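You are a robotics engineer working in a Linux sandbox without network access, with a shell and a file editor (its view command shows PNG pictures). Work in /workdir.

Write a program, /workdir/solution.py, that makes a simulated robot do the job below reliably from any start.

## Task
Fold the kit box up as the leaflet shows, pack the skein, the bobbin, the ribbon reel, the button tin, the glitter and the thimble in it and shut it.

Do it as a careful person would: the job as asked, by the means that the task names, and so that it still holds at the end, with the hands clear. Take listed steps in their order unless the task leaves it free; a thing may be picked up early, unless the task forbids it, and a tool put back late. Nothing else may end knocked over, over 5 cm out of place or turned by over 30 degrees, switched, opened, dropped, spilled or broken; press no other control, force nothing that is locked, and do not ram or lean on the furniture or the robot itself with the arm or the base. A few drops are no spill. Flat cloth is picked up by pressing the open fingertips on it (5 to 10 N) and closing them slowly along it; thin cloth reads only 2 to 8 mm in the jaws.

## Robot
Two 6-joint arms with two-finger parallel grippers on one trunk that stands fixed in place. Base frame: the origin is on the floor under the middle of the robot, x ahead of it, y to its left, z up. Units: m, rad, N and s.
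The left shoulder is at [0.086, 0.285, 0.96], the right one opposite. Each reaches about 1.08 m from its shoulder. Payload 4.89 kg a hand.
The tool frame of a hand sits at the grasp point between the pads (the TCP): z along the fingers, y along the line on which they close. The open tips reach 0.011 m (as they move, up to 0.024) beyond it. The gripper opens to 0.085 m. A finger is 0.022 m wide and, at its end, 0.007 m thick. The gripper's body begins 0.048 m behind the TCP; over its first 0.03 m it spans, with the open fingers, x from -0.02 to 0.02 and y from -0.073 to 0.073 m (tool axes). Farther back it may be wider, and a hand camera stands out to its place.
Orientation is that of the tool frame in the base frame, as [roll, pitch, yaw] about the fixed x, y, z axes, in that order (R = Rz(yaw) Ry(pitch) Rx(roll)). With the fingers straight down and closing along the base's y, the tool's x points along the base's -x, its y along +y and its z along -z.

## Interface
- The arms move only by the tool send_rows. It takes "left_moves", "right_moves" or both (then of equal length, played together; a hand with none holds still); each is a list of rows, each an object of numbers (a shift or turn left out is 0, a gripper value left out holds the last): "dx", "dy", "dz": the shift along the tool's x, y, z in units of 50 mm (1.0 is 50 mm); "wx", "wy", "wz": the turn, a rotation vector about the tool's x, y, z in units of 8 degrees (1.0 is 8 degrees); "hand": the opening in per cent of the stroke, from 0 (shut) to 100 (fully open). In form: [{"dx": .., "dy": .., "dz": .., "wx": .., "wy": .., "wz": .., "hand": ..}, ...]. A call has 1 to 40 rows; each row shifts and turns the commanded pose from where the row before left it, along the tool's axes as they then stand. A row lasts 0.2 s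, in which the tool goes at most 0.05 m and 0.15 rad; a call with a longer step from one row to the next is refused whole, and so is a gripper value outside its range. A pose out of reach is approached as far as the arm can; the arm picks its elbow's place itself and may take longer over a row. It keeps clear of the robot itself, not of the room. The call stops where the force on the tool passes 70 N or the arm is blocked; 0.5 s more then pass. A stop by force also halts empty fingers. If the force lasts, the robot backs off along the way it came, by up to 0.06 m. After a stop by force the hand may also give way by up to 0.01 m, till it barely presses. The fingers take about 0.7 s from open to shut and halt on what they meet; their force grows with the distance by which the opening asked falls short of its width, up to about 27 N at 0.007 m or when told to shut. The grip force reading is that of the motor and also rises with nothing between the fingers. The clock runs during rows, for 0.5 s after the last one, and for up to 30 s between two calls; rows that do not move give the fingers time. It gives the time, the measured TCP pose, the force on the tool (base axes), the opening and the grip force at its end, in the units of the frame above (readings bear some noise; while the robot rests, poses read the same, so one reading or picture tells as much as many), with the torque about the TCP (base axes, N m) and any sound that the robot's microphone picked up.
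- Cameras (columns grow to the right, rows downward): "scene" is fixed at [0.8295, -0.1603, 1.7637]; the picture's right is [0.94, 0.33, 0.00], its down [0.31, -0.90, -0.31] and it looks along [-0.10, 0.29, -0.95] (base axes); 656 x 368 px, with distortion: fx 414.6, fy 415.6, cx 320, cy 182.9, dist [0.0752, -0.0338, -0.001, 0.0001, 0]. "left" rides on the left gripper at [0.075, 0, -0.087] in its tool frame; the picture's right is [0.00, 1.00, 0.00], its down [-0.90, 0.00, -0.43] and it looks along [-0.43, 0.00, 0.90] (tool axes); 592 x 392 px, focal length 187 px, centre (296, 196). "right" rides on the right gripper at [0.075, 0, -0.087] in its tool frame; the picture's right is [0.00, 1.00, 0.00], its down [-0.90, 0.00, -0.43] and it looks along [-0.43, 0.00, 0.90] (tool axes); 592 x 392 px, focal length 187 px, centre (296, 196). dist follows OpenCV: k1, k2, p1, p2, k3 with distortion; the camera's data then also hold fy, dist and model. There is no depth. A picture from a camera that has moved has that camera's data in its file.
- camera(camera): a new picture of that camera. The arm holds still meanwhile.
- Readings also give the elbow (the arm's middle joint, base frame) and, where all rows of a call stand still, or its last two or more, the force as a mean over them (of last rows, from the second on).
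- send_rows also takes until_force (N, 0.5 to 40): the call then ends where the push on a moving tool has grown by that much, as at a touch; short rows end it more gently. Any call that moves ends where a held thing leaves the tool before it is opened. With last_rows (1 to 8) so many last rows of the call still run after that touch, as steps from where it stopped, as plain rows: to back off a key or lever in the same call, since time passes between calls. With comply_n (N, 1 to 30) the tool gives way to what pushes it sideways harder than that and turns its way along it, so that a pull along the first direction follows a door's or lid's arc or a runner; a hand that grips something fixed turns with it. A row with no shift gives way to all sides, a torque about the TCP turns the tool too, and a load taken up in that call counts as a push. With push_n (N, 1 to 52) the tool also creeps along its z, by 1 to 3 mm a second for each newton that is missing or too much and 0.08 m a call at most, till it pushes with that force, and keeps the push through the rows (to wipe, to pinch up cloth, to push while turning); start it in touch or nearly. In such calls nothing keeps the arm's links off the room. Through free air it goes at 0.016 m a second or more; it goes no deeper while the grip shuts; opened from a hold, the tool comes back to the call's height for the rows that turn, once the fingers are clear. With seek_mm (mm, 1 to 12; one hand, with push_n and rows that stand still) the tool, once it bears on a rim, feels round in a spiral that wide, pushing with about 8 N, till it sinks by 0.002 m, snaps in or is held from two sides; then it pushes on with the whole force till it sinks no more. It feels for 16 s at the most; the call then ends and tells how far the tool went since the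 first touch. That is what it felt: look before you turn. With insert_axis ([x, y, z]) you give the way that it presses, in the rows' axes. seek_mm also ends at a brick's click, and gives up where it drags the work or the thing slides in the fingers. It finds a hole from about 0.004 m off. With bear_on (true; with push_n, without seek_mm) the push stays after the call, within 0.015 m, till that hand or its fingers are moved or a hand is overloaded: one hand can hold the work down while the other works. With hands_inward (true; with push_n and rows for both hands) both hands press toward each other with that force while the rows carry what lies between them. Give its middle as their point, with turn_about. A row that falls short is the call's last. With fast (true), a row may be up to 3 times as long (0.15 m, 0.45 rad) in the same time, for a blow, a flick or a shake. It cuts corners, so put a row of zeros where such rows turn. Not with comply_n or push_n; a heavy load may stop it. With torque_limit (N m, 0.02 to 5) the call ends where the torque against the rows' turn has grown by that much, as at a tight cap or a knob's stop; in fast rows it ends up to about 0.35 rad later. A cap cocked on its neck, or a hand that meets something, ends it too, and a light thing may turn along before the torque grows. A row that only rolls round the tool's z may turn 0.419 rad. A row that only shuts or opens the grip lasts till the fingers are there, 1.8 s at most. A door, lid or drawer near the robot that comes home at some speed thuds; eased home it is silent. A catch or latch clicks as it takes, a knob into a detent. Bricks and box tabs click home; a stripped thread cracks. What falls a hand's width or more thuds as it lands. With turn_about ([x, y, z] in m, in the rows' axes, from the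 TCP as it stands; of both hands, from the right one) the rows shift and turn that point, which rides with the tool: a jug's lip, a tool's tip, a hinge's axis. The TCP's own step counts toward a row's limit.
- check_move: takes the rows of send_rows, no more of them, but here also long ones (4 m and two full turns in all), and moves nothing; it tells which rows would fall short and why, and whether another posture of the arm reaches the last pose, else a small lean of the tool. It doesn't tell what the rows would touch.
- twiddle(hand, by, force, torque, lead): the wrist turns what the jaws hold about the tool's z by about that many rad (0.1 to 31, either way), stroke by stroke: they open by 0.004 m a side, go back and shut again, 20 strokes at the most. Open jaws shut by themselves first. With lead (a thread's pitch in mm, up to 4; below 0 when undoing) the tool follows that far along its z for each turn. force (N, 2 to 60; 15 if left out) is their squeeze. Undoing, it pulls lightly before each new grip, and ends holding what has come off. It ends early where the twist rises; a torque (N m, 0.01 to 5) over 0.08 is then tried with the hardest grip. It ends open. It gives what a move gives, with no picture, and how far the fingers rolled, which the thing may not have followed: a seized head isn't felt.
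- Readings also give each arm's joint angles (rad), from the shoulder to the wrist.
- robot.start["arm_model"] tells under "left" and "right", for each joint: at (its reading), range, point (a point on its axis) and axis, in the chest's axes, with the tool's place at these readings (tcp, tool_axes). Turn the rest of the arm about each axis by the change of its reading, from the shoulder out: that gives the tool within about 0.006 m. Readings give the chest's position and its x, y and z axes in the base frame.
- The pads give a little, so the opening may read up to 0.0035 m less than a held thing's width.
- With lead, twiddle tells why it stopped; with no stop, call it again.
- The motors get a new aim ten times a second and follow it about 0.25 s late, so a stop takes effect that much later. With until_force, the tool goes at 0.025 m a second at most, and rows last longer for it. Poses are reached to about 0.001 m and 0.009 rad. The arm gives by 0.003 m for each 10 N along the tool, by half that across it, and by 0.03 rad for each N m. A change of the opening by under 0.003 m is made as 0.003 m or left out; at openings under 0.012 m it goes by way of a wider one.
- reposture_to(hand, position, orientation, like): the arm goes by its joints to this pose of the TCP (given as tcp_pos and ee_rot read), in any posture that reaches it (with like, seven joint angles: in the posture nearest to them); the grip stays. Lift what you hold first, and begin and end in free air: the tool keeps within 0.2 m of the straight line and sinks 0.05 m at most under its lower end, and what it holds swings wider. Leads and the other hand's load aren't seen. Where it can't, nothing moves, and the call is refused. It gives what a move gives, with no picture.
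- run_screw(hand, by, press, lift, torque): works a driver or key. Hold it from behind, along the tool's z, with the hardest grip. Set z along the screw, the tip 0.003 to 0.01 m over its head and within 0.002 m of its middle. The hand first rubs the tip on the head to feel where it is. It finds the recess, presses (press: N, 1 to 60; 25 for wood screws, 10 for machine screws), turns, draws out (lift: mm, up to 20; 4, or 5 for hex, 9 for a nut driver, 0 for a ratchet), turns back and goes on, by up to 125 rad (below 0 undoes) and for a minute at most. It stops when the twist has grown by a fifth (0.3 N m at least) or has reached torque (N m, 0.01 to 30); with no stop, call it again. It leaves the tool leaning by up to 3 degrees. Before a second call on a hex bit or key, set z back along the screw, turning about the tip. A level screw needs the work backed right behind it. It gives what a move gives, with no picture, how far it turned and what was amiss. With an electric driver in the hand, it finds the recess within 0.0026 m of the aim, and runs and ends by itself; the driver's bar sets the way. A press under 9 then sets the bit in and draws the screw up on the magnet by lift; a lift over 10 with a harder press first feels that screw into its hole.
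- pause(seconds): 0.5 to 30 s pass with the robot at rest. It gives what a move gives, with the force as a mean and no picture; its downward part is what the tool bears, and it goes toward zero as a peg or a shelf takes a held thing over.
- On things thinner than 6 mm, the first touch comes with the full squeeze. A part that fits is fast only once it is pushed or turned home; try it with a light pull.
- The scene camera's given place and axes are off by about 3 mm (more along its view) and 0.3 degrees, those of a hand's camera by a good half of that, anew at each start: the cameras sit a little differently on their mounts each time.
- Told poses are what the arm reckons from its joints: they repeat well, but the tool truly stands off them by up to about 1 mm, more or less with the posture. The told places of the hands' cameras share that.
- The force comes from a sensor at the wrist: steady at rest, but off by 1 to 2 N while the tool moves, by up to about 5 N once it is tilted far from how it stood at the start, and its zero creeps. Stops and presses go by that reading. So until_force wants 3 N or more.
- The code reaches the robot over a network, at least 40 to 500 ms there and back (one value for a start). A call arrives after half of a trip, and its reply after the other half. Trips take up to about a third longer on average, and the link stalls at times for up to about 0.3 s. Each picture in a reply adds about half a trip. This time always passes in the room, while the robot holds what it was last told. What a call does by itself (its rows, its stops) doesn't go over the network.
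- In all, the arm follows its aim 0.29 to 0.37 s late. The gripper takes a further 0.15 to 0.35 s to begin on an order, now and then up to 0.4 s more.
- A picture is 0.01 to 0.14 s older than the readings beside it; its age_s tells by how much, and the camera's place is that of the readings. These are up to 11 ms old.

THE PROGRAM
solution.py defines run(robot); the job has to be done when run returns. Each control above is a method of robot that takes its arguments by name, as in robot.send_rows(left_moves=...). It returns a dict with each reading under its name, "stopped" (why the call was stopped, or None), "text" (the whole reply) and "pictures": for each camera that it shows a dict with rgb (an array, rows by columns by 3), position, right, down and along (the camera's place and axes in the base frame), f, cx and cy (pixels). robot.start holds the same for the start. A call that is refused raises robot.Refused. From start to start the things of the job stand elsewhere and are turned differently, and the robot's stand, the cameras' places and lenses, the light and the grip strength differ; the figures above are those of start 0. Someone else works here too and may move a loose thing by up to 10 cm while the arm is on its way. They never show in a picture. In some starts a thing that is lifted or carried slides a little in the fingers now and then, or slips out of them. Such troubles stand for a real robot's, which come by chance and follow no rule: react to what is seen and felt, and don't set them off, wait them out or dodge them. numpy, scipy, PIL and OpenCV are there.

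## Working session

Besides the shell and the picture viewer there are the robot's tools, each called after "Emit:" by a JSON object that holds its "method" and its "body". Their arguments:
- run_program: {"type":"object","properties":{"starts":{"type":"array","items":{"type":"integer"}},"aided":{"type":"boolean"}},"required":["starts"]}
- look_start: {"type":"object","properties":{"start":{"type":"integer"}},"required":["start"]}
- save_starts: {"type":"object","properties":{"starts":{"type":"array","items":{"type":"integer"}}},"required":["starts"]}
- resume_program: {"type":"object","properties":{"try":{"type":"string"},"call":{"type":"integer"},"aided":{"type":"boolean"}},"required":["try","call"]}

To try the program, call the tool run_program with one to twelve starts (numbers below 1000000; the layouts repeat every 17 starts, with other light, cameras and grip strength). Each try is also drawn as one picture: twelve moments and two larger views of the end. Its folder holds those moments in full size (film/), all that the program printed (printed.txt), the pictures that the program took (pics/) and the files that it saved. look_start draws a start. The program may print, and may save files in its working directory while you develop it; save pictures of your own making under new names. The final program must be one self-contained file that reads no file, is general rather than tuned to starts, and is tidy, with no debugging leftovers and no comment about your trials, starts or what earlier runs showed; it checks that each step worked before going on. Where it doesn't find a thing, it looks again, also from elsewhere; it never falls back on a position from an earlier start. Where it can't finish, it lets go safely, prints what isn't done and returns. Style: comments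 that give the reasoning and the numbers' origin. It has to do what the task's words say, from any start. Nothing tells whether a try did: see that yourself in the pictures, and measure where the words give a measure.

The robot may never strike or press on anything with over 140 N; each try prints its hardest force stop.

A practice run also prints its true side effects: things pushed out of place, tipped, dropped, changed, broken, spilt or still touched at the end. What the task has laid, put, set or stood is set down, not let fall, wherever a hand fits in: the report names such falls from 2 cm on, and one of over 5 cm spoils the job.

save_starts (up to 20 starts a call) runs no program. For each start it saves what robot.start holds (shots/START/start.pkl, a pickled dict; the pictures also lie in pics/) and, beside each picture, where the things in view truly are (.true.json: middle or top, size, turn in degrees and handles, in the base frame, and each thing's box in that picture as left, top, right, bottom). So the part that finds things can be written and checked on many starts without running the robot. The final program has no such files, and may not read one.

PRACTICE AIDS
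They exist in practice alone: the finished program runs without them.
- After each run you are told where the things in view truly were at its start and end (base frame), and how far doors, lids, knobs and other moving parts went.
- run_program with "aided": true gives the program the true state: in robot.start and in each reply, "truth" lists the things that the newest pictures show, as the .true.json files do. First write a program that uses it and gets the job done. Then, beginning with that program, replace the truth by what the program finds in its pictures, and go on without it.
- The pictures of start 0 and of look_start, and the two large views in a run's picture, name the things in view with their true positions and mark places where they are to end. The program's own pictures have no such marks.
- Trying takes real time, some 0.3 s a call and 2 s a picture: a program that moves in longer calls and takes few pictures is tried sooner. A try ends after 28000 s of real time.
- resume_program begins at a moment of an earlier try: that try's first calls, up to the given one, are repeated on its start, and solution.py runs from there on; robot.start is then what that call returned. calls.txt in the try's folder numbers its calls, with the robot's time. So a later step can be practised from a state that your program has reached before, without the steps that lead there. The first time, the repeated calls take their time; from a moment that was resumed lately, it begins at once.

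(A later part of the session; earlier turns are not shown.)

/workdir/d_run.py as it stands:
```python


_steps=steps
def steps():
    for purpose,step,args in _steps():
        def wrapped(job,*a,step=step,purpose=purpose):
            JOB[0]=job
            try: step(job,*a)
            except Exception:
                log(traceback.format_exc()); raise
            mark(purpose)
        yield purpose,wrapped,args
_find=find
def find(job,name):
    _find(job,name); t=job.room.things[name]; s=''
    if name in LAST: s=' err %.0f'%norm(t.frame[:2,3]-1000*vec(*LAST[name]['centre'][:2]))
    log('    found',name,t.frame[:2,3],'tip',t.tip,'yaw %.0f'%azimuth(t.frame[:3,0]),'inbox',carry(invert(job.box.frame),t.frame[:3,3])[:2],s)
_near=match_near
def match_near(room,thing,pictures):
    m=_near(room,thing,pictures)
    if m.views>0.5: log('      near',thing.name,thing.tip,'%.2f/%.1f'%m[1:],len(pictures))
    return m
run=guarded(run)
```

```bash
cd /workdir && cat src/a_head.py src/b_box.py src/c_arm.py
```

```text
"""Fold a flat card kit box, pack six craft things in it and shut it.

The job, in the leaflet's order: sides, ears, front wall rolled over into its slots, lid wings
and tuck flap, back wall, the six things, lid.  One hand pins the card while the other bends it.

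Every step is written once, as a script of tool poses.  The script is first rehearsed on a model
of the arms and the room, for each way of sharing it between the hands; the best way is played,
and a picture then tells whether the step took.

Lengths are in mm, angles in degrees and forces in N.  Poses are 4 x 4 matrices in the robot's
base frame.  The box has its own frame: the origin is on the table under the middle of its floor,
u runs to the front wall, v to the left of u and z up.
"""
import collections
import copy
import functools
import itertools
import math
import re

import cv2
import numpy as np
from numpy.lib.stride_tricks import sliding_window_view
from scipy.spatial.transform import Rotation

LEFT, RIGHT = 'left', 'right'
OTHER = {LEFT: RIGHT, RIGHT: LEFT}


class Trouble(Exception):
    """A step did not go as it should; the text says how."""


class NoWay(Trouble):
    """The arms cannot make a move, or not without hitting something."""


# ---------------------------------------------------------------------------------------------
# Geometry
# ---------------------------------------------------------------------------------------------

def vec(*values):
    return np.array(values, float)


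UP = vec(0, 0, 1)


def sin(degrees):
    return math.sin(math.radians(degrees))


def cos(degrees):
    return math.cos(math.radians(degrees))


def wrap(degrees):
    return (degrees + 180) % 360 - 180


def heading(degrees):
    return vec(cos(degrees), sin(degrees), 0)


def azimuth(direction):
    return math.degrees(math.atan2(direction[1], direction[0]))


def norm(vectors):
    return np.linalg.norm(vectors, axis=-1)


def dot(a, b):
    return (a * b).sum(-1)


def turn(axis, degrees):
    """Rotation about a unit axis (Rodrigues' formula)."""
    x, y, z = axis
    k = np.array([[0, -z, y], [z, 0, -x], [-y, x, 0]])
    return np.eye(3) + sin(degrees) * k + (1 - cos(degrees)) * k @ k


def frame(origin, axes=np.eye(3)):
    pose = np.eye(4)
    pose[:3, :3], pose[:3, 3] = axes, origin
    return pose


def level(origin, yaw):
    return frame(origin, turn(UP, yaw))


def invert(pose):
    return frame(-pose[:3, 3] @ pose[:3, :3], pose[:3, :3].T)


def carry(pose, points):
    """Points given in a pose's own frame, as seen from outside it."""
    return np.asarray(points, float) @ pose[:3, :3].T + pose[:3, 3]


def shifted(pose, shift):
    return frame(pose[:3, 3] + shift, pose[:3, :3])


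def apart(a, b):
    """Distance and angle between two poses."""
    cosine = (np.trace(a[:3, :3].T @ b[:3, :3]) - 1) / 2
    return norm(a[:3, 3] - b[:3, 3]), math.degrees(math.acos(np.clip(cosine, -1, 1)))


def between(a, b, count):
    """`count` poses in even steps from a (left out) to b."""
    share = np.arange(1, count + 1)[:, None] / count
    twist = Rotation.from_matrix(a[:3, :3].T @ b[:3, :3]).as_rotvec()
    poses = np.tile(np.eye(4), (count, 1, 1))
    poses[:, :3, :3] = a[:3, :3] @ Rotation.from_rotvec(share * twist).as_matrix()
    poses[:, :3, 3] = a[:3, 3] + share * (b[:3, 3] - a[:3, 3])
    return poses


def span(first, last, step):
    """Even steps of at most `step` from first to last, both included."""
    return np.linspace(first, last, max(1, math.ceil(abs(last - first) / step)) + 1)


def tool(camera, lean_to=0, lean=0):
    """Tool axes: fingers down, the camera toward one azimuth, the wrist leaning toward another."""
    x = heading(camera)
    return turn(heading(lean_to + 90), lean) @ np.column_stack([x, np.cross(-UP, x), -UP])


class Solid:
    """A block with half sizes `half`, grown sideways by `radius` (so also a standing cylinder)."""

    def __init__(self, pose, half, radius=0):
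        self.inverse, self.half, self.radius = invert(pose), vec(*half), radius

    def distance(self, points):
        out = np.maximum(np.abs(carry(self.inverse, points)) - self.half, 0)
        side = np.maximum(np.hypot(out[..., 0], out[..., 1]) - self.radius, 0)
        return np.hypot(side, out[..., 2])


# ---------------------------------------------------------------------------------------------
# The box
# ---------------------------------------------------------------------------------------------

# The blank's sizes, measured on pictures of it lying flat.
CARD = 3.0                  # thickness; the creases hinge at half of it
HALF_U, HALF_V = 86.5, 91.5  # the floor, from its middle to the creases
WALL = 51.5                 # front and back wall, crease to crease
SIDE = 50.7                 # side wall, crease to free edge
INNER = 47.5                # inner front wall, crease to free edge
LID = 163.0                 # lid, crease to crease
FLAP = 42.5                 # tuck flap and lid wings, crease to free edge


def both_halves(half):
    return half + [(u, -v) for u, v in reversed(half)]


def blank_panels():
    """For each panel: its parent, a point of its crease, the way away from it, its outline."""
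    panels = {'floor': (None, (0, 0), (0, 0), both_halves([(-86.5, 91.5), (86.5, 91.5)]))}
    for s, hand in ((-1, RIGHT), (1, LEFT)):
        side = [(-83, 91.5), (83, 91.5), (83, 142.2), (-83, 142.2)]
        panels[f'{hand} side'] = ('floor', (0, s * 91.5), (0, s), [(u, s * v) for u, v in side])
        ear = [(83, 94), (142, 94), (142, 130), (123, 140), (83, 140)]
        for e, end in ((1, 'front'), (-1, 'back')):
            panels[f'{hand} {end} ear'] = (f'{hand} side', (e * 83, s * 117), (e, 0),
                                           [(e * u, s * v) for u, v in ear])
    inner = [(144.5, 88), (192, 85), (192, 66), (195, 66), (195, 34), (192, 34)]
    panels.update({
        'front wall': ('floor', (86.5, 0), (1, 0), both_halves([(86.5, 91), (138, 91)])),
        'wall top': ('front wall', (138, 0), (1, 0), both_halves([(138, 88), (144.5, 88)])),
        'inner wall': ('wall top', (144.5, 0), (1, 0), both_halves(inner)),
        'back wall': ('floor', (-86.5, 0), (-1, 0), both_halves([(-138, 91), (-86.5, 91)])),
        'lid': ('back wall', (-138, 0), (-1, 0), both_halves([(-301, 87), (-138, 87)])),
        'flap': ('lid', (-301, 0), (-1, 0), both_halves([(-343.5, 70), (-301, 82)])),
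    })
    wing = [(-293, 87), (-145, 87), (-150, 101), (-160, 114), (-174, 124), (-190, 129.5),
            (-277, 129.5)]
    for s, hand in ((-1, RIGHT), (1, LEFT)):
        panels[f'{hand} wing'] = ('lid', (-235, s * 87), (0, s), [(u, s * v) for u, v in wing])
    return {name: (parent, vec(*crease, CARD / 2), vec(*out, 0), np.array(outline, float))
            for name, (parent, crease, out, outline) in panels.items()}


PANELS = blank_panels()
# What stands square and fast once the inner wall's tabs are in their slots.
LOCKED = ('right side', 'left side', 'right front ear', 'left front ear', 'front wall', 'wall top',
          'inner wall')


class Box:
    """Where the box is and how far each crease is bent (0 flat, 90 square)."""

    def __init__(self, origin, yaw):
        self.origin, self.yaw = vec(*origin), yaw
        self.angle = dict.fromkeys(PANELS, 0.0)

    def bent(self, angles):
        box = Box(self.origin, self.yaw)
        box.angle = {**self.angle, **angles}
        return box

    def moved(self, pose):
        return Box(pose[:3, 3], azimuth(pose[:3, 0])).bent(self.angle)

    @property
    def frame(self):
        return level(self.origin, self.yaw)

    def panel_frames(self):
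        """For each panel, the pose that takes its place in the flat blank to where it is now."""
        frames = {}
        for name, (parent, crease, out, _) in PANELS.items():
            axes = turn((out[1], -out[0], 0), self.angle[name])
            fold = frame(crease - axes @ crease, axes)
            frames[name] = frames[parent] @ fold if parent else self.frame
        return frames

    def corners(self):
        return {name: carry(pose, np.insert(PANELS[name][3], 2, CARD / 2, axis=1))
                for name, pose in self.panel_frames().items()}

    def solids(self):
        """The panels that stand up from the table, as obstacles."""
        solids = []
        for name, pose in self.panel_frames().items():
            if pose[2, 2] < cos(4) or pose[2, 3] > self.origin[2] + CARD:
                low, high = PANELS[name][3].min(0), PANELS[name][3].max(0)
                middle = frame(vec(*(low + high) / 2, CARD / 2))
                solids.append(Solid(pose @ middle, (*(high - low) / 2, CARD / 2)))
        return solids

    def pose(self, point, axes, spot=None):
        """The tool pose that puts a spot of the hand (the shut tips) at a point of this frame."""
        return self.frame @ frame(point - axes @ (TIP if spot is None else spot), axes)


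def swung(crease, out, radius, angle, above=0, up=UP):
    """The point of a panel bent by `angle` that lies `radius` from its crease and `above` its
    middle plane (positive on the inner face)."""
    along, normal = out * cos(angle) + up * sin(angle), up * cos(angle) - out * sin(angle)
    return crease + radius * along + above * normal


# ---------------------------------------------------------------------------------------------
# The arms: inverse kinematics, and a body of spheres to keep them off things
# ---------------------------------------------------------------------------------------------

# From the arm_model that the robot gives; the left arm is the right one's mirror image.
SHOULDER = vec(60, -420, 960)
UPPER_ARM, FOREARM, WRIST_LINK, WRIST_OFFSET, WRIST_TO_TCP = 425, 392, 100, 134, 242
JOINT_LOW = vec(-2.967, -1.658, 0.035, -1.152, -2.967, -3.054)
JOINT_HIGH = vec(2.967, 1.955, 2.862, 4.765, 2.967, 3.054)
# Kept free at the joint stops (rad); most at the elbow, which gets slow and soft near straight.
JOINT_SPARE = vec(0.1, 0.1, 0.15, 0.1, 0.1, 0.1)

STROKE = 85                 # the jaws' full opening
TIP = vec(0, 0, 24)         # the shut tips' end, in the tool frame
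PAD_X, PAD_Y = 11, 7.5      # half the shut tips' width and thickness


def reach(opening):
    """How far the tips stand beyond the TCP: they swing on links 57.5 long."""
    return 24 - 57.2 + np.sqrt(57.5 ** 2 - (opening / 2 - 5.5) ** 2)


class Posture:
    """The joint angles and link places of an arm, elbow up, for a row of tool poses."""

    def __init__(self, side, poses):
        self.poses = poses = np.reshape(poses, (-1, 4, 4))
        self.mirror = mirror = vec(1, -1 if side == LEFT else 1, 1)
        x, z = poses[:, :3, 0] * mirror, poses[:, :3, 2] * mirror
        centre = poses[:, :3, 3] * mirror - WRIST_TO_TCP * z - SHOULDER
        spread = np.maximum(norm(centre[:, :2]), WRIST_OFFSET)
        pan = np.arctan2(centre[:, 1], centre[:, 0]) - np.arcsin(WRIST_OFFSET / spread)
        ahead = np.column_stack([np.cos(pan), np.sin(pan), 0 * pan])
        self.across = np.column_stack([-ahead[:, 1], ahead[:, 0], 0 * pan])
        link = np.cross(z, self.across)
        sine = np.maximum(norm(link), 1e-6)
        self.link = link = link / sine[:, None]
        self.wrist = centre - WRIST_LINK * link - WRIST_OFFSET * self.across
        far, high = dot(self.wrist, ahead), self.wrist[:, 2]
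        cosine = (far ** 2 + high ** 2 - UPPER_ARM ** 2 - FOREARM ** 2) / (2 * UPPER_ARM * FOREARM)
        bend = np.arccos(np.clip(cosine, -1, 1))
        lift = np.arctan2(far, high) - np.arctan2(FOREARM * np.sin(bend),
                                                  UPPER_ARM + FOREARM * np.cos(bend))
        self.elbow = UPPER_ARM * (ahead * np.sin(lift)[:, None] + UP * np.cos(lift)[:, None])
        self.joints = np.column_stack([
            pan, lift, bend, lift + bend + np.arctan2(link[:, 2], dot(link, ahead)),
            np.arctan2(sine, dot(z, self.across)),
            np.arctan2(dot(np.cross(x, link), z), -dot(link, x))])
        room = np.minimum(self.joints - JOINT_LOW, JOINT_HIGH - self.joints)
        self.spare = (room / JOINT_SPARE).min(1)    # 1 or more where all joints have their spare

    def smooth(self):
        """False where the last joint would have to pass its stop from one pose to the next."""
        return np.abs(np.diff(self.joints[:, 5])).max(initial=0) < math.pi

    def rolled_to(self, roll):
        """The same poses, turned about the fingers till the last joint reads `roll`."""
        by = (roll - self.joints[:, 5]) * self.mirror[1]
        poses = self.poses.copy()
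        poses[:, :3, :3] = poses[:, :3, :3] @ Rotation.from_rotvec(by[:, None] * UP).as_matrix()
        return poses

    def spheres(self, opening):
        """Centres (pose, sphere, 3) of the spheres of the hand and then of the links."""
        hand = hand_spheres(np.broadcast_to(opening, len(self.poses)))
        hand = hand @ self.poses[:, :3, :3].transpose(0, 2, 1) + self.poses[:, None, :3, 3]
        parts = np.stack([self.elbow, self.wrist, self.across, self.link], axis=1)
        links = (LINK_SPHERES[:, :4] @ parts + SHOULDER) * self.mirror
        return np.concatenate([hand, links], axis=1)


def finger_spheres():
    """Spheres of both fingers, from the gripper's outline: x, y, z and radius when shut, and the
    share of the tips' motion that each one follows."""
    rows = [(5.5, 3, 18, 6.5, 1), (5.5, 3, 7, 6.5, 1), (5.5, 3.5, -6, 7.5, 1),   # pad
            (4, 12, -23, 12, 1),                                                 # its carrier
            (6, 31, -38, 13, 0.75), (6, 48, -56, 14, 0.35), (0, 46, -74, 18, 0.2),  # outer link
            (10, 12, -40, 11, 0.5)]                                              # inner link
    return np.array([(x * i, y * j, z, r, share) for x, y, z, r, share in rows
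                     for i in ((1, -1) if x else (1,)) for j in (1, -1)], float)


FINGER_SPHERES = finger_spheres()
# Palm, body and wrist along the tool's z, then the camera and its bracket.
BODY_SPHERES = np.array([(0, -20, -70, 24), (0, 20, -70, 24), (0, 0, -102, 42), (0, 0, -135, 42),
                         (0, 0, -170, 43), (0, 0, -205, 43), (0, 0, -255, 45),
                         (50, 0, -112, 24), (80, -8, -102, 24), (80, 8, -102, 24)], float)
# Shares of (elbow, wrist, across, wrist link) that lead from the shoulder to each centre, and
# its radius: shoulder, upper arm, elbow, forearm, and the two wrist housings.
LINK_SPHERES = np.array(
    [(0, 0, 0, 0, 75), (0, 0, 150, 0, 68)]
    + [(s, 0, 138, 0, 55) for s in (0.2, 0.4, 0.6, 0.8)]
    + [(1, 0, across, 0, 64) for across in (20, 85, 150)]
    + [(1 - s, s, 7, 0, 45) for s in np.linspace(0.15, 0.88, 7)]
    + [(0, 1, across, 0, 45) for across in (-10, 40, 85)]
    + [(0, 1, 134, along, 45) for along in (-10, 45, 105)], float)
RADII = np.concatenate([FINGER_SPHERES[:, 3], BODY_SPHERES[:, 3], LINK_SPHERES[:, 4]])
PADS = 16                                           # the first so many spheres: pads and carriers
HAND = len(FINGER_SPHERES) + len(BODY_SPHERES)      # the first so many: the whole hand


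def hand_spheres(openings):
    """Centres of the hand's spheres in the tool frame, for each opening."""
    fingers = np.tile(FINGER_SPHERES[:, :3], (len(openings), 1, 1))
    follows = FINGER_SPHERES[:, 4]
    fingers[..., 1] += np.sign(FINGER_SPHERES[:, 1]) * follows * openings[:, None] / 2
    fingers[..., 2] += follows * (reach(openings)[:, None] - TIP[2])
    return np.concatenate([fingers, np.tile(BODY_SPHERES[:, :3], (len(openings), 1, 1))], axis=1)


def sphere_gaps(a, a_radii, b, b_radii):
    """Gaps (pose, sphere of a, sphere of b) between two sets of spheres."""
    squares = dot(a, a)[..., None] + dot(b, b)[..., None, :] - 2 * a @ np.swapaxes(b, -1, -2)
    return np.sqrt(np.maximum(squares, 0)) - a_radii[:, None] - b_radii
```

```bash
cd /workdir && grep "=====\|PRINT\|TRUE\|found" runs/083_start62/log.txt | tail -20; cat runs/083_start62/printed.txt | tail; cat d_x.py
```

```text
    TRUE skein [725. 326. 777.] inbox [56.7 59.8 37.4] yaw 53.0 tilt 52
    TRUE bobbin [790. 295. 753.] inbox [128.5  64.5  13.4] yaw -52.0 tilt 0
    TRUE ribbon reel [892. 237. 749.] inbox [245.9  63.7   9.4] yaw -12.0 tilt 0
    TRUE button tin [799. 210. 750.] inbox [177.9  -5.3  10.4] yaw -106.0 tilt 0
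    TRUE glitter [895. 527. 752.] inbox [106.7 318.2  12.4] yaw 159.0 tilt 0
    TRUE thimble [915. 421. 751.] inbox [176.  235.5  11.4] yaw -44.0 tilt 0
    found skein [724.4 325.2] tip 45 yaw 51 inbox [56.2 59.3]  err 1
    found skein [724.4 325.2] tip 45 yaw 57 inbox [56.2 59.3]  err 1
    TRUE skein [725. 333. 776.] inbox [52.9 66.3 36.4] yaw 63.0 tilt 51
    TRUE skein [660. 353. 829.] inbox [-10.4  47.8  89.4] yaw 71.0 tilt 50
    TRUE skein [659. 360. 772.] inbox [-14.4  53.6  32.4] yaw 73.0 tilt 34
    found skein [618.4 191.3] tip 90 yaw 155 inbox [  25.2 -115.3]  err 174
    found skein [661.3 357. ] tip 90 yaw 66 inbox [-11.  52.]  err 4
    TRUE skein [658. 358. 770.] inbox [-14.4  51.4  30.4] yaw 78.0 tilt 31
    TRUE skein [662. 337. 785.] inbox [-1.7 34.3 45.4] yaw -120.0 tilt 31
    TRUE skein [652. 329. 759.] inbox [-6.3 24.  19.4] yaw -118.0 tilt 0
    found skein [651.5 329.2] tip 90 yaw -117 inbox [-6.9 23.9]  err 1

@guarded
def run(robot):
    job=restore(robot,SAVED); h=job.hands
    if max(apart(h.pose[LEFT],h.measured(LEFT)))>5:
        for s in OTHER: h.pose[s]=h.measured(s); h.opening[s]=h.width(s)
        job.room.things['skein']=Thing('skein',level(vec(715,320,740),60),90); look(job); find(job,'skein'); pack(job,'skein'); return
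    for name in SIZES: pack(job,name)
    count_contents(job); shut(job)
```

```bash
cd /workdir && python build.py d_log.py d_run.py && python -c "import ast;ast.parse(open('solution.py').read())" && cat src/d_hands.py
```

```text
# ---------------------------------------------------------------------------------------------
# The room and the moves in it
# ---------------------------------------------------------------------------------------------

TABLE_SIZE = vec(912, 700)
LEAFLET_SIZE, LEAFLET_LEAN = vec(420, 297), 28      # an A3 board, leaning back on a strut
PLATE = Solid(frame(vec(0, 0, 750)), (150, 520, 50))  # what the arms stand on


class Room:
    """What is known to stand where."""

    def __init__(self):
        self.top = 740.0        # a usual table height; pictures and then a touch correct it
        self.table = None       # frame at its near right corner, x along its right edge
        self.leaflet = None     # frame at the middle of its foot, x along the foot
        self.box = None
        self.things = {}

    def board(self):
        """The leaflet's face: x along its foot and y up its slope."""
        return self.leaflet @ frame(vec(0, 0, 0), turn((1, 0, 0), 90 - LEAFLET_LEAN))

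    def inside(self, points):
        """How far inside the table's edges points lie, seen from above."""
        flat = carry(invert(self.table), points)[..., :2]
        return np.minimum(flat, TABLE_SIZE - flat).min(-1)

    def fixed_solids(self):
        solids = [PLATE]
        if self.table is not None:
            # The table stands in a corner, with walls behind its far and its left edge.
            length, width = TABLE_SIZE
            solids += [Solid(self.table @ frame(vec(length + 510, 0, 0)), (500, 2000, 2000)),
                       Solid(self.table @ frame(vec(0, width + 520, 0)), (2000, 500, 2000))]
        if self.leaflet is None:
            # Till the leaflet is found, it might stand anywhere.
            return solids + [Solid(frame(vec(1200, 0, self.top)), (950, 2000, 270))]
        # Grown by 6, as its place is known less well than that of the box.
        width, height = LEAFLET_SIZE / 2
        return solids + [
            Solid(self.board() @ frame(vec(0, height, -3)), (width + 6, height + 6, 8)),
            Solid(self.leaflet @ frame(vec(0, 160, 125)), (width + 6, 45, 130))]

    def gap(self, spheres, touch=None, shapes=None):
        """The least gap between an arm and the room, for each pose.

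        `touch` names what the hand is at work on.  It is bound to be near that, so such gaps count
        fourfold, and the pads may meet the table (and the card, if that is what they work on).
        `shapes` are the states of the box to keep clear of, if not the present one.
        """
        def gaps(solids, part=slice(None)):
            distances = [solid.distance(spheres[:, part]) - RADII[part] for solid in solids]
            return np.min(distances, axis=(0, 2)) if distances else np.inf

        boxes = [self.box] if shapes is None else shapes
        panels = [solid for box in boxes if box for solid in box.solids()]
        table = (spheres[..., 2] - self.top - RADII)[:, PADS if touch else 0:].min(1)
        near = np.minimum(table, gaps(panels, slice(PADS if touch == 'card' else 0, None)))
        things = gaps([thing.solid() for thing in self.things.values()], slice(HAND))
        return np.minimum(np.minimum(near * (4 if touch else 1), gaps(self.fixed_solids())),
                          things * (4 if touch == 'things' else 1))

    def clearance(self, points):
        """The least distance from each row of points to what stands on the table."""
        solids = self.fixed_solids() + self.box.solids() + [t.solid() for t in self.things.values()]
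        return np.min([solid.distance(points).min(-1) for solid in solids], axis=0)


def gap_between(one, other, hands=True):
    """The least gap between two arms; without `hands`, hand against hand is left out.  The links'
    housings are cylinders, whose rims stand some 15 out of the spheres."""
    gaps = sphere_gaps(one, RADII, other, RADII) - 15
    gaps[..., :HAND, :HAND] += 15 if hands else np.inf
    return gaps.min((-1, -2))


def own_gap(spheres):
    """The least gap between a hand and its own arm, from the shoulder to the forearm."""
    arm = slice(HAND, -6)
    return sphere_gaps(spheres[:, :HAND], RADII[:HAND], spheres[:, arm], RADII[arm]).min((1, 2))


class Hands:
    """Both hands in a rehearsal: moves are only checked, and the least gap is kept.

    A track is a list of poses, or of (pose, opening) where the jaws are to move as well.
    """

    live = False
    clicks = 0          # how many have been heard
    ROW_TURN = 8        # just under the 0.15 rad that a row may turn
    CHECK_STEP = 15     # poses are checked this far apart; less than a finger is wide
    STIFFNESS = 2.8     # N for each mm that the tool is held back from its aim

    def __init__(self, room, pose, opening):
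        self.room, self.pose, self.opening = room, dict(pose), dict(opening)
        self.least, self.spare, self.swept, self.first = np.inf, np.inf, [], {}

    def spheres(self, side):
        return Posture(side, self.pose[side]).spheres(self.opening[side])

    def steps(self, tracks, step):
        """Cut tracks into steps of equal number: {side: (poses, openings)}."""
        out = {side: ([self.pose[side]], [self.opening[side]]) for side in tracks}
        for ways in zip(*tracks.values()):
            ways = [way if isinstance(way, tuple) else (way, out[side][1][-1])
                    for side, way in zip(tracks, ways)]
            sizes = [apart(out[side][0][-1], pose) for side, (pose, _) in zip(tracks, ways)]
            count = max(math.ceil(max(far / step, angle / self.ROW_TURN, 1) - 1e-6)
                        for far, angle in sizes)
            for side, (pose, opening) in zip(tracks, ways):
                out[side][0].extend(between(out[side][0][-1], pose, count))
                out[side][1].extend([opening] * count)
        return {side: (np.array(poses), np.array(openings, float))
                for side, (poses, openings) in out.items()}

    def move(self, tracks, step=30, touch=None, shapes=None, close=False, until_force=None):
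        """Move along tracks by `step` a row.  `touch` and `shapes` are as in Room.gap; `close`
        marks work where the hands are nearer to each other than their spheres can tell.  Returns
        whether the move was ended by meeting `until_force`."""
        bodies = {}
        for side, (poses, openings) in self.steps(tracks, self.CHECK_STEP).items():
            posture = Posture(side, poses)
            self.spare = min(self.spare, posture.spare.min())
            if self.spare < 1 or not posture.smooth():
                raise NoWay(f'out of the {side} arm\'s reach')
            bodies[side] = spheres = posture.spheres(openings)
            self.least = min(self.least, self.room.gap(spheres, touch, shapes).min(),
                             own_gap(spheres).min())
            self.pose[side], self.opening[side] = poses[-1], openings[-1]
            self.swept.append(spheres)
        if len(self.pose) == 2:
            left, right = (bodies[s] if s in bodies else self.spheres(s) for s in (LEFT, RIGHT))
            self.least = min(self.least, gap_between(left, right, not close).min())
        if self.least < 0:
            raise NoWay('something is in the way')
        return False

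    def go(self, side, *track, **how):
        return self.move({side: track}, **how)

    def nudge(self, side, shift, **how):
        return self.go(side, shifted(self.pose[side], shift), **how)

    def grip(self, side, opening, touch='card', **how):
        self.go(side, (self.pose[side], opening), touch=touch, **how)

    def travel(self, goals, **how):
        """Bring hands through free air to {side: (pose, opening)}."""
        for side, (pose, opening) in goals.items():
            self.pose[side], self.opening[side] = pose, opening
            self.first.setdefault(side, (pose, opening))
        self.move({side: [goal] for side, goal in goals.items()}, **how)

    def measured(self, side):
        """Where the tool is; in a rehearsal, where it was sent."""
        return self.pose[side]

    def width(self, side):
        """What the jaws read; in a rehearsal, what was asked."""
        return self.opening[side]

    def force(self, side):
        """The force on a hand; none in a rehearsal."""
        return np.zeros(3)

    def wait(self, seconds):
        """Stand still; nothing to rehearse."""

    def press(self, side, direction, force, within):
        """Go on or back along `direction` till the push is `force`; nothing to rehearse."""

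    def holds(self, side, force=4):
        """Whether the jaws press on something with this force; in a rehearsal they do."""
        return True

    def expect_hold(self, side, least, most):
        """Check that the jaws hold something of a width in this range; nothing to rehearse."""

    def expect_height(self, side, least, most):
        """The same for the height over the table at which something holds the tips up."""

    def route(self, side, goal, opening):
        """Poses that lead through free air to `goal`, or None.

        Place, lean and the last joint's angle are blended, so the hand turns the way round that
        does not meet that joint's stop.  Tried in turn: straight there; up, over and down; and
        the same by way of a chance point.
        """
        ends = Posture(side, [self.pose[side], goal])
        first, last = ends.poses[:, :3, 3]
        widest, other = max(opening, self.opening[side]), self.spheres(OTHER[side])
        twist = math.degrees(abs(ends.joints[1, 5] - ends.joints[0, 5]))
        twist += math.degrees(math.acos(min(1, ends.poses[0, :3, 2] @ goal[:3, 2])))

        def gaps(posture):
            spheres = posture.spheres(widest)
            return np.min([self.room.gap(spheres), gap_between(spheres, other), own_gap(spheres)],
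                          axis=0)

        def through(knots):
            # The hand turns on the middle legs only, and the way is cut finely enough to check.
            run = np.cumsum([0, *norm(np.diff(knots[1:-1], axis=0)) + 1e-3])
            turned = np.concatenate([[0], run / run[-1], [1]])
            cost = np.maximum(norm(np.diff(knots, axis=0)) / 20, np.diff(turned) * twist / 5)
            cost = np.cumsum([0, *cost + 1e-3])
            at = span(0, cost[-1], 1)
            share = np.interp(at, cost, turned)[:, None]
            z = (1 - share) * ends.poses[0, :3, 2] + share * goal[:3, 2]
            z /= norm(z)[:, None]
            y = np.cross(z, (1, 0, 0))
            y /= norm(y)[:, None]
            poses = np.tile(np.eye(4), (len(at), 1, 1))
            poses[:, :3, :3] = np.stack([np.cross(y, z), y, z], axis=-1)
            poses[:, :3, 3] = np.column_stack([np.interp(at, cost, k) for k in knots.T])
            return Posture(side, poses).rolled_to(np.interp(share[:, 0], (0, 1), ends.joints[:, 5]))

        chance, at_ends, best = np.random.default_rng(0), gaps(ends), (-np.inf, None)
        for attempt in range(250 if at_ends[1] > -3 else 0):
            rise = (0, 0, 60, 130, 220)[attempt] if attempt < 5 else chance.uniform(0, 300)
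            height = max(first[2], last[2]) + rise
            knots = np.array([first, (*first[:2], height), (*last[:2], height), last])
            if attempt == 0:
                knots = np.array([first, first, last, last])
            elif attempt >= 5:
                knots[1:3, 2] = chance.uniform((first[2], last[2]), height + 1)
                knots[1:3] += chance.normal(0, (30, 30, 0), (2, 3)) * (attempt % 2)
                aside = knots[1:3].mean(0) + chance.normal(0, (170, 170, 50))
                knots = np.insert(knots, 2, aside, axis=0)
            posture = Posture(side, through(knots))
            if posture.spare.min() < min(1, ends.spare.min()) - 0.2:
                continue
            # 25 free on the way, or 10 at a pinch; near an end that has less, the gap has to grow.
            places, free = posture.poses[:, :3, 3], gaps(posture)
            need = np.minimum(at_ends[0] + norm(places - first) / 6,
                              at_ends[1] + norm(places - last) / 6).clip(max=25)
            short = (free - need).min()
            if short > best[0] and (free > np.minimum(need - 6, 10)).all():
                best = short, posture.poses
            if short > -2 or attempt > 60 and best[0] > -6:
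                break
        return best[1]


class RealHands(Hands):
    """Both hands of the robot."""

    live = True

    def __init__(self, robot, room):
        self.robot, self.reply = robot, robot.start
        super().__init__(room, {side: self.measured(side) for side in OTHER},
                         {side: self.width(side) for side in OTHER})
        self.zero = {side: vec(*self.reply[f'{side}_ft_force']) for side in OTHER}

    def measured(self, side):
        axes = Rotation.from_euler('xyz', self.reply[f'{side}_ee_rot']).as_matrix()
        return frame(1000 * vec(*self.reply[f'{side}_tcp_pos']), axes)

    def width(self, side):
        return min(1000 * self.reply[f'{side}_width'], STROKE)

    def force(self, side):
        return vec(*self.reply[f'{side}_ft_force']) - self.zero[side]

    def call(self, control, **arguments):
        try:
            reply = getattr(self.robot, control)(**arguments)
        except self.robot.Refused as refusal:
            raise Trouble(f'the robot refused a call: {refusal}') from None
        self.clicks += sum(line.count('click') for line in reply['text'].splitlines()
                           if line.startswith('heard'))
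        if control != 'camera':     # that one brings no readings
            self.reply = reply
        return reply

    def wait(self, seconds):
        self.call('pause', seconds=seconds)

    def move(self, tracks, step=30, touch=None, shapes=None, close=False, until_force=None):
        steps, rows = self.steps(tracks, step), {}
        for side, (poses, openings) in steps.items():
            posture = Posture(side, poses)
            if posture.spare[1:].min() < min(0.2, posture.spare[0]) or not posture.smooth():
                raise NoWay(f'out of the {side} arm\'s reach')
            rows[side] = []
            for i in range(1, len(poses)):
                change = invert(poses[i - 1]) @ poses[i]
                twist = Rotation.from_matrix(change[:3, :3]).as_rotvec(degrees=True)
                row = dict(zip(('dx', 'dy', 'dz', 'wx', 'wy', 'wz'),
                               [*(change[:3, 3] / 50).tolist(), *(twist / 8).tolist()]))
                if openings[i] != openings[i - 1]:
                    row['hand'] = float(np.clip(100 * openings[i] / STROKE, 0, 100))
                rows[side].append(row)
        count, options = len(poses) - 1, {'until_force': until_force} if until_force else {}
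        holding = [side for side in OTHER if self.holds(side) and not close]
        for first in range(0, count, 40):
            last = min(first + 40, count)
            self.call('send_rows', **{f'{side}_moves': rows[side][first:last] for side in rows},
                      **options)
            for side, (poses, openings) in steps.items():
                self.pose[side], self.opening[side] = poses[last], openings[last]
            stopped = self.reply['stopped']
            if not stopped:
                continue
            if until_force and 'as was asked' in stopped:
                # The robot then aims at the point of the way that the tool got to.
                for side, (poses, _) in steps.items():
                    fine = np.concatenate([between(*ends, 60) for ends in zip(poses, poses[1:])])
                    here = self.measured(side)
                    self.pose[side] = min(fine, key=lambda pose: sum(apart(pose, here)))
                return True
            # After any other stop, it aims at where the hands are.
            for side in OTHER:
                self.pose[side] = self.measured(side)
                if side not in holding:
                    self.opening[side] = self.width(side)
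            carrying = any(np.ptp(steps[side][1]) == 0 for side in holding if side in steps)
            if 'left the tool' not in stopped or carrying:
                raise Trouble(stopped.split(';')[0])
            # It also says so when a soft thing gives way to jaws that close; the caller checks the
            # grip.  And when open jaws cease to touch the card with both fingers; that is no loss.
            if all(np.allclose(poses[0], poses[-1]) and openings[-1] < openings[0]
                   for poses, openings in steps.values()):
                return False
            row = first + int(re.search(r'row (\d+)', stopped)[1])
            return self.move({side: list(zip(*steps[side]))[row:] for side in steps}, step,
                             close=close, until_force=until_force)
        return False

    def press(self, side, direction, force, within):
        for _ in range(6):
            missing = force + self.force(side) @ direction
            if abs(missing) < 0.15 * force or within <= 0:
                break
            further = np.clip(missing / self.STIFFNESS, -6, min(within, 6))
            self.nudge(side, further * direction, step=4)
            within -= further
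        if -self.force(side) @ direction < 0.4 * force:
            raise Trouble(f'the {side} hand met nothing where it was to push')

    def holds(self, side, force=4):
        # Empty jaws read up to 2 N while they stand open, but the full force when they are shut.
        return self.width(side) > 1.5 and self.reply[f'{side}_grip_force'] > force

    def expect_hold(self, side, least, most):
        if not self.holds(side):
            raise Trouble(f'the {side} jaws hold nothing')
        if not least <= self.width(side) <= most:
            raise Trouble(f'the {side} jaws read {self.width(side):.0f} mm, not {least} to {most}')

    def expect_height(self, side, least, most):
        height = carry(self.measured(side), TIP)[2] - self.room.top
        if not least <= height <= most:
            raise Trouble(f'the {side} hand rests {height:.0f} mm high, not {least} to {most}')

    def travel(self, goals, **how):
        goals = {side: (pose, opening) for side, (pose, opening) in goals.items()
                 if max(apart(self.pose[side], pose)) > 0.1 or opening != self.opening[side]}
        # One hand after the other, first the one whose goal is clear of where the other is now.
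        # If each is in the other's way, both first go home.
        gaps = {side: gap_between(Posture(side, pose).spheres(opening), self.spheres(OTHER[side]))
                for side, (pose, opening) in goals.items()}
        order = sorted(goals, key=lambda side: -min(gaps[side][0], 25))
        direct = list(itertools.permutations((side, goals[side]) for side in order))
        detours = itertools.permutations((side, (self.home(side), self.opening[side]))
                                         for side in order)
        for legs in direct + [detour + rest for detour in detours for rest in direct]:
            trial, routes = Hands(self.room, self.pose, self.opening), []
            for side, (pose, opening) in legs:
                routes.append(trial.route(side, pose, opening))
                if routes[-1] is None:
                    break
                trial.pose[side], trial.opening[side] = pose, opening
            else:
                for (side, (_, opening)), route in zip(legs, routes):
                    self.follow(side, route, opening)
                return
        raise NoWay('no free way for the arms')

    def home(self, side):
        """High in front of the arm's own shoulder, above all that stands on the table."""
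        y = SHOULDER[1] if side == RIGHT else -SHOULDER[1]
        return frame(vec(420, y, self.room.top + 360), tool(180))

    def follow(self, side, poses, opening):
        """Play a finely cut route in rows of nearly full length, and check where it ended."""
        cost = np.cumsum([0] + [max(far / 44, angle / (self.ROW_TURN - 0.7)) + 1e-6 for far, angle
                                in map(apart, poses[:-1], poses[1:])])
        track = []
        for at in span(0, cost[-1], 1)[1:-1]:
            i = np.searchsorted(cost, at) - 1
            fine = between(poses[i], poses[i + 1], 20)
            track.append(fine[min(19, int(20 * (at - cost[i]) / (cost[i + 1] - cost[i])))])
        # The last row stands still, so that the arm has settled for a picture.
        self.go(side, *[(pose, opening) for pose in track + [poses[-1]] * 2], step=49)
        for patience in (True, False):
            far, angle = apart(self.measured(side), self.pose[side])
            if far < 2.5 and angle < 1.2:       # twice what the arm is said to be good to
                break
            if patience:
                self.wait(0.7)
            else:
                # Rows are steps from the robot's own aim, and a stop has moved that.
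                self.pose[side] = self.measured(side)
                if far > 15 or angle > 6:
                    raise Trouble(f'the {side} arm did not get where it was sent')
                self.go(side, poses[-1], poses[-1])
        self.zero[side] = vec(*self.reply[f'{side}_ft_force'])
```

Emit:
{"method": "run_program", "body": {"starts": [70,71,72,73,74,75,76,77,78,79,80,81], "aided": true}}

```text
start 70: the program ran to its end; ended at 872 s after 441 calls; force stops 0; side effects: none; picture: runs/084_start70/film.png
truly, at the start (base frame, m): kit box middle [0.621, 0.356, 0.741], turned 99.0 degrees; skein middle [0.895, 0.447, 0.756], turned 60.0 degrees; kit box inside top [0.62, 0.356, 0.743], turned 99.0 degrees; bobbin middle [0.984, 0.354, 0.753], turned -179.0 degrees; ribbon reel middle [1.022, 0.235, 0.749], turned 56.0 degrees; button tin middle [0.899, 0.318, 0.75], turned 69.0 degrees; glitter middle [0.912, 0.226, 0.752], turned -30.0 degrees; thimble middle [0.857, 0.191, 0.751], turned -17.0 degrees; kit box right back ear middle [0.493, 0.454, 0.741], turned to 0.0 degrees (shut 90.0, open 0.0); kit box back wall middle [0.51, 0.339, 0.741], turned to -0.0 degrees (shut 90.0, open 0.0); kit box right lid wing middle [0.385, 0.427, 0.741], turned to 0.0 degrees (shut 90.0, open 0.0); kit box lid middle [0.405, 0.322, 0.741], turned to 0.0 degrees (shut 90.0, open 0.0); kit box right side middle [0.603, 0.472, 0.741], turned to 0.0 degrees (shut 90.0, open 0.0); kit box left back ear middle [0.529, 0.223, 0.741], turned to 0.0 degrees (shut 90.0, open 0.0); kit box lid flap middle [0.304, 0.306, 0.741], turned to 0.0 degrees (shut 90.0, open 0.0); kit box left lid wing middle [0.418, 0.216, 0.741], turned to 0.0 degrees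 (shut 90.0, open 0.0)
truly, at the end (base frame, m): kit box inside top [0.496, 0.303, 0.743], turned 131.0 degrees; kit box wall top middle [0.56, 0.359, 0.792], turned to 92.4 degrees (shut 90.0, open 0.0); kit box lid middle [0.492, 0.299, 0.791], turned to 93.6 degrees (shut 90.0, open 0.0); kit box inner wall middle [0.557, 0.356, 0.767], turned to 86.8 degrees (shut 90.0, open 0.0); kit box front wall middle [0.562, 0.361, 0.767], turned to 89.5 degrees (shut 90.0, open 0.0); kit box right lid wing middle [0.437, 0.366, 0.771], turned to 91.7 degrees (shut 90.0, open 0.0); kit box right side middle [0.436, 0.373, 0.767], turned to 89.5 degrees (shut 90.0, open 0.0); kit box left lid wing middle [0.551, 0.236, 0.771], turned to 89.4 degrees (shut 90.0, open 0.0); kit box left side middle [0.557, 0.235, 0.767], turned to 89.9 degrees (shut 90.0, open 0.0); kit box back wall middle [0.431, 0.246, 0.767], turned to 87.7 degrees (shut 90.0, open 0.0); leaflet middle [0.616, 0.684, 0.873], turned 0.0 degrees
truly, parts that move: kit box right back ear turns from 90 (shut) to 0 (open) degrees: 0 at the start, -75.5 to 161.2 on the way, 90.6 at the end; kit box back wall turns from 90 (shut) to 0 (open) degrees: -0 at the start, -0.2 to 90.5 on the way, 87.7 at the end; kit box right lid wing turns from 90 (shut) to 0 (open) degrees: 0 at the start, 0 to 157.7 on the way, 91.7 at the end; kit box lid turns from 90 (shut) to 0 (open) degrees: 0 at the start, -0.5 to 93.6 on the way, 93.6 at the end; kit box right side turns from 90 (shut) to 0 (open) degrees: 0 at the start, 0 to 160 on the way, 89.5 at the end; kit box left back ear turns from 90 (shut) to 0 (open) degrees: 0 at the start, -71.1 to 160.8 on the way, 90.6 at the end; kit box lid flap turns from 90 (shut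) to 0 (open) degrees: 0 at the start, 0 to 118.5 on the way, 86.2 at the end; kit box left lid wing turns from 90 (shut) to 0 (open) degrees: 0 at the start, -1.6 to 153.9 on the way, 89.4 at the end
The skein gave trouble: the left jaws hold nothing
The box is folded, packed and shut.

start 71: the program ran to its end; ended at 833 s after 420 calls; force stops 0; side effects: none; picture: runs/084_start71/film.png
truly, at the start (base frame, m): kit box middle [0.58, 0.221, 0.741], turned 103.0 degrees; skein middle [0.855, 0.314, 0.756], turned 132.0 degrees; kit box inside top [0.578, 0.221, 0.743], turned 103.0 degrees; bobbin middle [1.046, 0.244, 0.753], turned 83.0 degrees; ribbon reel middle [0.992, 0.099, 0.749], turned -137.0 degrees; button tin middle [0.914, 0.121, 0.75], turned 79.0 degrees; glitter middle [0.992, 0.306, 0.752], turned 99.0 degrees; thimble middle [0.935, 0.322, 0.751], turned -94.0 degrees; leaflet middle [0.575, 0.493, 0.873], turned 1.0 degrees; kit box right side middle [0.554, 0.335, 0.741], turned to 0.0 degrees (shut 90.0, open 0.0); kit box right back ear middle [0.445, 0.311, 0.741], turned to 0.0 degrees (shut 90.0, open 0.0); kit box right front ear middle [0.664, 0.36, 0.741], turned to -0.0 degrees (shut 90.0, open 0.0); kit box back wall middle [0.471, 0.196, 0.741], turned to -0.0 degrees (shut 90.0, open 0.0); kit box front wall middle [0.69, 0.246, 0.741], turned to -0.0 degrees (shut 90.0, open 0.0); kit box wall top middle [0.718, 0.252, 0.741], turned to -0.0 degrees (shut 90.0, open 0.0); kit box right lid wing middle [0.339, 0.276, 0.741], turned to 0.0 degrees (shut 90.0, open 0.0)
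truly, at the end (base frame, m): kit box inside top [0.625, 0.1, 0.743], turned 87.0 degrees; kit box wall top middle [0.71, 0.096, 0.792], turned to 91.9 degrees (shut 90.0, open 0.0); kit box lid middle [0.619, 0.1, 0.791], turned to 93.1 degrees (shut 90.0, open 0.0); kit box inner wall middle [0.706, 0.096, 0.767], turned to 87.3 degrees (shut 90.0, open 0.0); kit box front wall middle [0.713, 0.096, 0.767], turned to 89.5 degrees (shut 90.0, open 0.0); kit box right lid wing middle [0.627, 0.186, 0.771], turned to 92.7 degrees (shut 90.0, open 0.0); kit box right side middle [0.631, 0.191, 0.767], turned to 89.9 degrees (shut 90.0, open 0.0); kit box left lid wing middle [0.618, 0.013, 0.771], turned to 90.1 degrees (shut 90.0, open 0.0); kit box left side middle [0.622, 0.008, 0.767], turned to 89.9 degrees (shut 90.0, open 0.0); kit box back wall middle [0.539, 0.104, 0.767], turned to 87.8 degrees (shut 90.0, open 0.0); leaflet middle [0.575, 0.493, 0.873], turned 1.0 degrees
truly, parts that move: kit box right side turns from 90 (shut) to 0 (open) degrees: 0 at the start, 0 to 160.1 on the way, 89.9 at the end; kit box right back ear turns from 90 (shut) to 0 (open) degrees: 0 at the start, -75.6 to 163.2 on the way, 91.4 at the end; kit box right front ear turns from 90 (shut) to 0 (open) degrees: -0 at the start, -75.7 to 162 on the way, 89.6 at the end; kit box back wall turns from 90 (shut) to 0 (open) degrees: -0 at the start, -0.3 to 90.5 on the way, 87.8 at the end; kit box front wall turns from 90 (shut) to 0 (open) degrees: -0 at the start, -0.1 to 90.6 on the way, 89.5 at the end; kit box wall top turns from 90 (shut) to 0 (open) degrees: -0 at the start, -0 to 96.5 on the way, 91.9 at the end; kit box right lid wing turns from 90 (shut) to 0 (open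) degrees: 0 at the start, 0 to 159.4 on the way, 92.7 at the end; kit box left back ear turns from 90 (shut) to 0 (open) degrees: 0 at the start, -74 to 160.6 on the way, 91.2 at the end
The skein gave trouble: the left jaws hold nothing
The box is folded, packed and shut.

start 72: the program ran to its end; ended at 793 s after 423 calls; force stops 0; side effects: none; picture: runs/084_start72/film.png
truly, at the start (base frame, m): kit box middle [0.645, 0.358, 0.741], turned 86.0 degrees; skein middle [1.033, 0.342, 0.756], turned 78.0 degrees; kit box inside top [0.644, 0.358, 0.743], turned 86.0 degrees; bobbin middle [1.056, 0.167, 0.753], turned 118.0 degrees; ribbon reel middle [1.073, 0.249, 0.749], turned 145.0 degrees; button tin middle [0.944, 0.434, 0.75], turned -89.0 degrees; glitter middle [0.924, 0.313, 0.752], turned 124.0 degrees; thimble middle [0.985, 0.2, 0.751], turned -18.0 degrees; kit box right lid wing middle [0.431, 0.481, 0.741], turned to 0.0 degrees (shut 90.0, open 0.0); kit box lid middle [0.427, 0.374, 0.741], turned to 0.0 degrees (shut 90.0, open 0.0); kit box right back ear middle [0.543, 0.483, 0.741], turned to 0.0 degrees (shut 90.0, open 0.0); kit box back wall middle [0.533, 0.366, 0.741], turned to -0.0 degrees (shut 90.0, open 0.0); kit box lid flap middle [0.325, 0.382, 0.741], turned to 0.0 degrees (shut 90.0, open 0.0); kit box left lid wing middle [0.415, 0.268, 0.741], turned to 0.0 degrees (shut 90.0, open 0.0); kit box left back ear middle [0.525, 0.25, 0.741], turned to 0.0 degrees (shut 90.0, open 0.0); kit box right side middle [0.654, 0.475, 0.741], turned to 0.0 degrees (shut 90.0, open 0.0)
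truly, at the end (base frame, m): kit box inside top [0.494, 0.302, 0.743], turned 131.0 degrees; kit box wall top middle [0.558, 0.358, 0.792], turned to 92.6 degrees (shut 90.0, open 0.0); kit box lid middle [0.49, 0.298, 0.792], turned to 92.5 degrees (shut 90.0, open 0.0); kit box inner wall middle [0.555, 0.355, 0.767], turned to 86.6 degrees (shut 90.0, open 0.0); kit box front wall middle [0.561, 0.36, 0.767], turned to 89.5 degrees (shut 90.0, open 0.0); kit box right lid wing middle [0.436, 0.365, 0.772], turned to 92.2 degrees (shut 90.0, open 0.0); kit box right side middle [0.435, 0.372, 0.767], turned to 89.9 degrees (shut 90.0, open 0.0); kit box left lid wing middle [0.55, 0.235, 0.772], turned to 89.7 degrees (shut 90.0, open 0.0); kit box left side middle [0.556, 0.234, 0.767], turned to 89.5 degrees (shut 90.0, open 0.0); kit box back wall middle [0.429, 0.245, 0.767], turned to 87.7 degrees (shut 90.0, open 0.0); leaflet middle [0.783, 0.642, 0.873], turned 5.0 degrees
truly, parts that move: kit box right lid wing turns from 90 (shut) to 0 (open) degrees: 0 at the start, 0 to 158.9 on the way, 92.2 at the end; kit box lid turns from 90 (shut) to 0 (open) degrees: 0 at the start, -0.7 to 92.5 on the way, 92.5 at the end; kit box right back ear turns from 90 (shut) to 0 (open) degrees: 0 at the start, -75.8 to 162.2 on the way, 91.3 at the end; kit box back wall turns from 90 (shut) to 0 (open) degrees: -0 at the start, -0.2 to 90.5 on the way, 87.7 at the end; kit box lid flap turns from 90 (shut) to 0 (open) degrees: 0 at the start, 0 to 122.8 on the way, 87.2 at the end; kit box left lid wing turns from 90 (shut) to 0 (open) degrees: 0 at the start, -1.6 to 158.8 on the way, 89.7 at the end; kit box left back ear turns from 90 (shut) to 0 (open) degrees: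 0 at the start, -73.3 to 161.8 on the way, 91 at the end; kit box right side turns from 90 (shut) to 0 (open) degrees: 0 at the start, 0 to 160.1 on the way, 89.9 at the end
The box is folded, packed and shut.

start 73: the program ran to its end; ended at 944 s after 394 calls; force stops 0; side effects: none; picture: runs/084_start73/film.png
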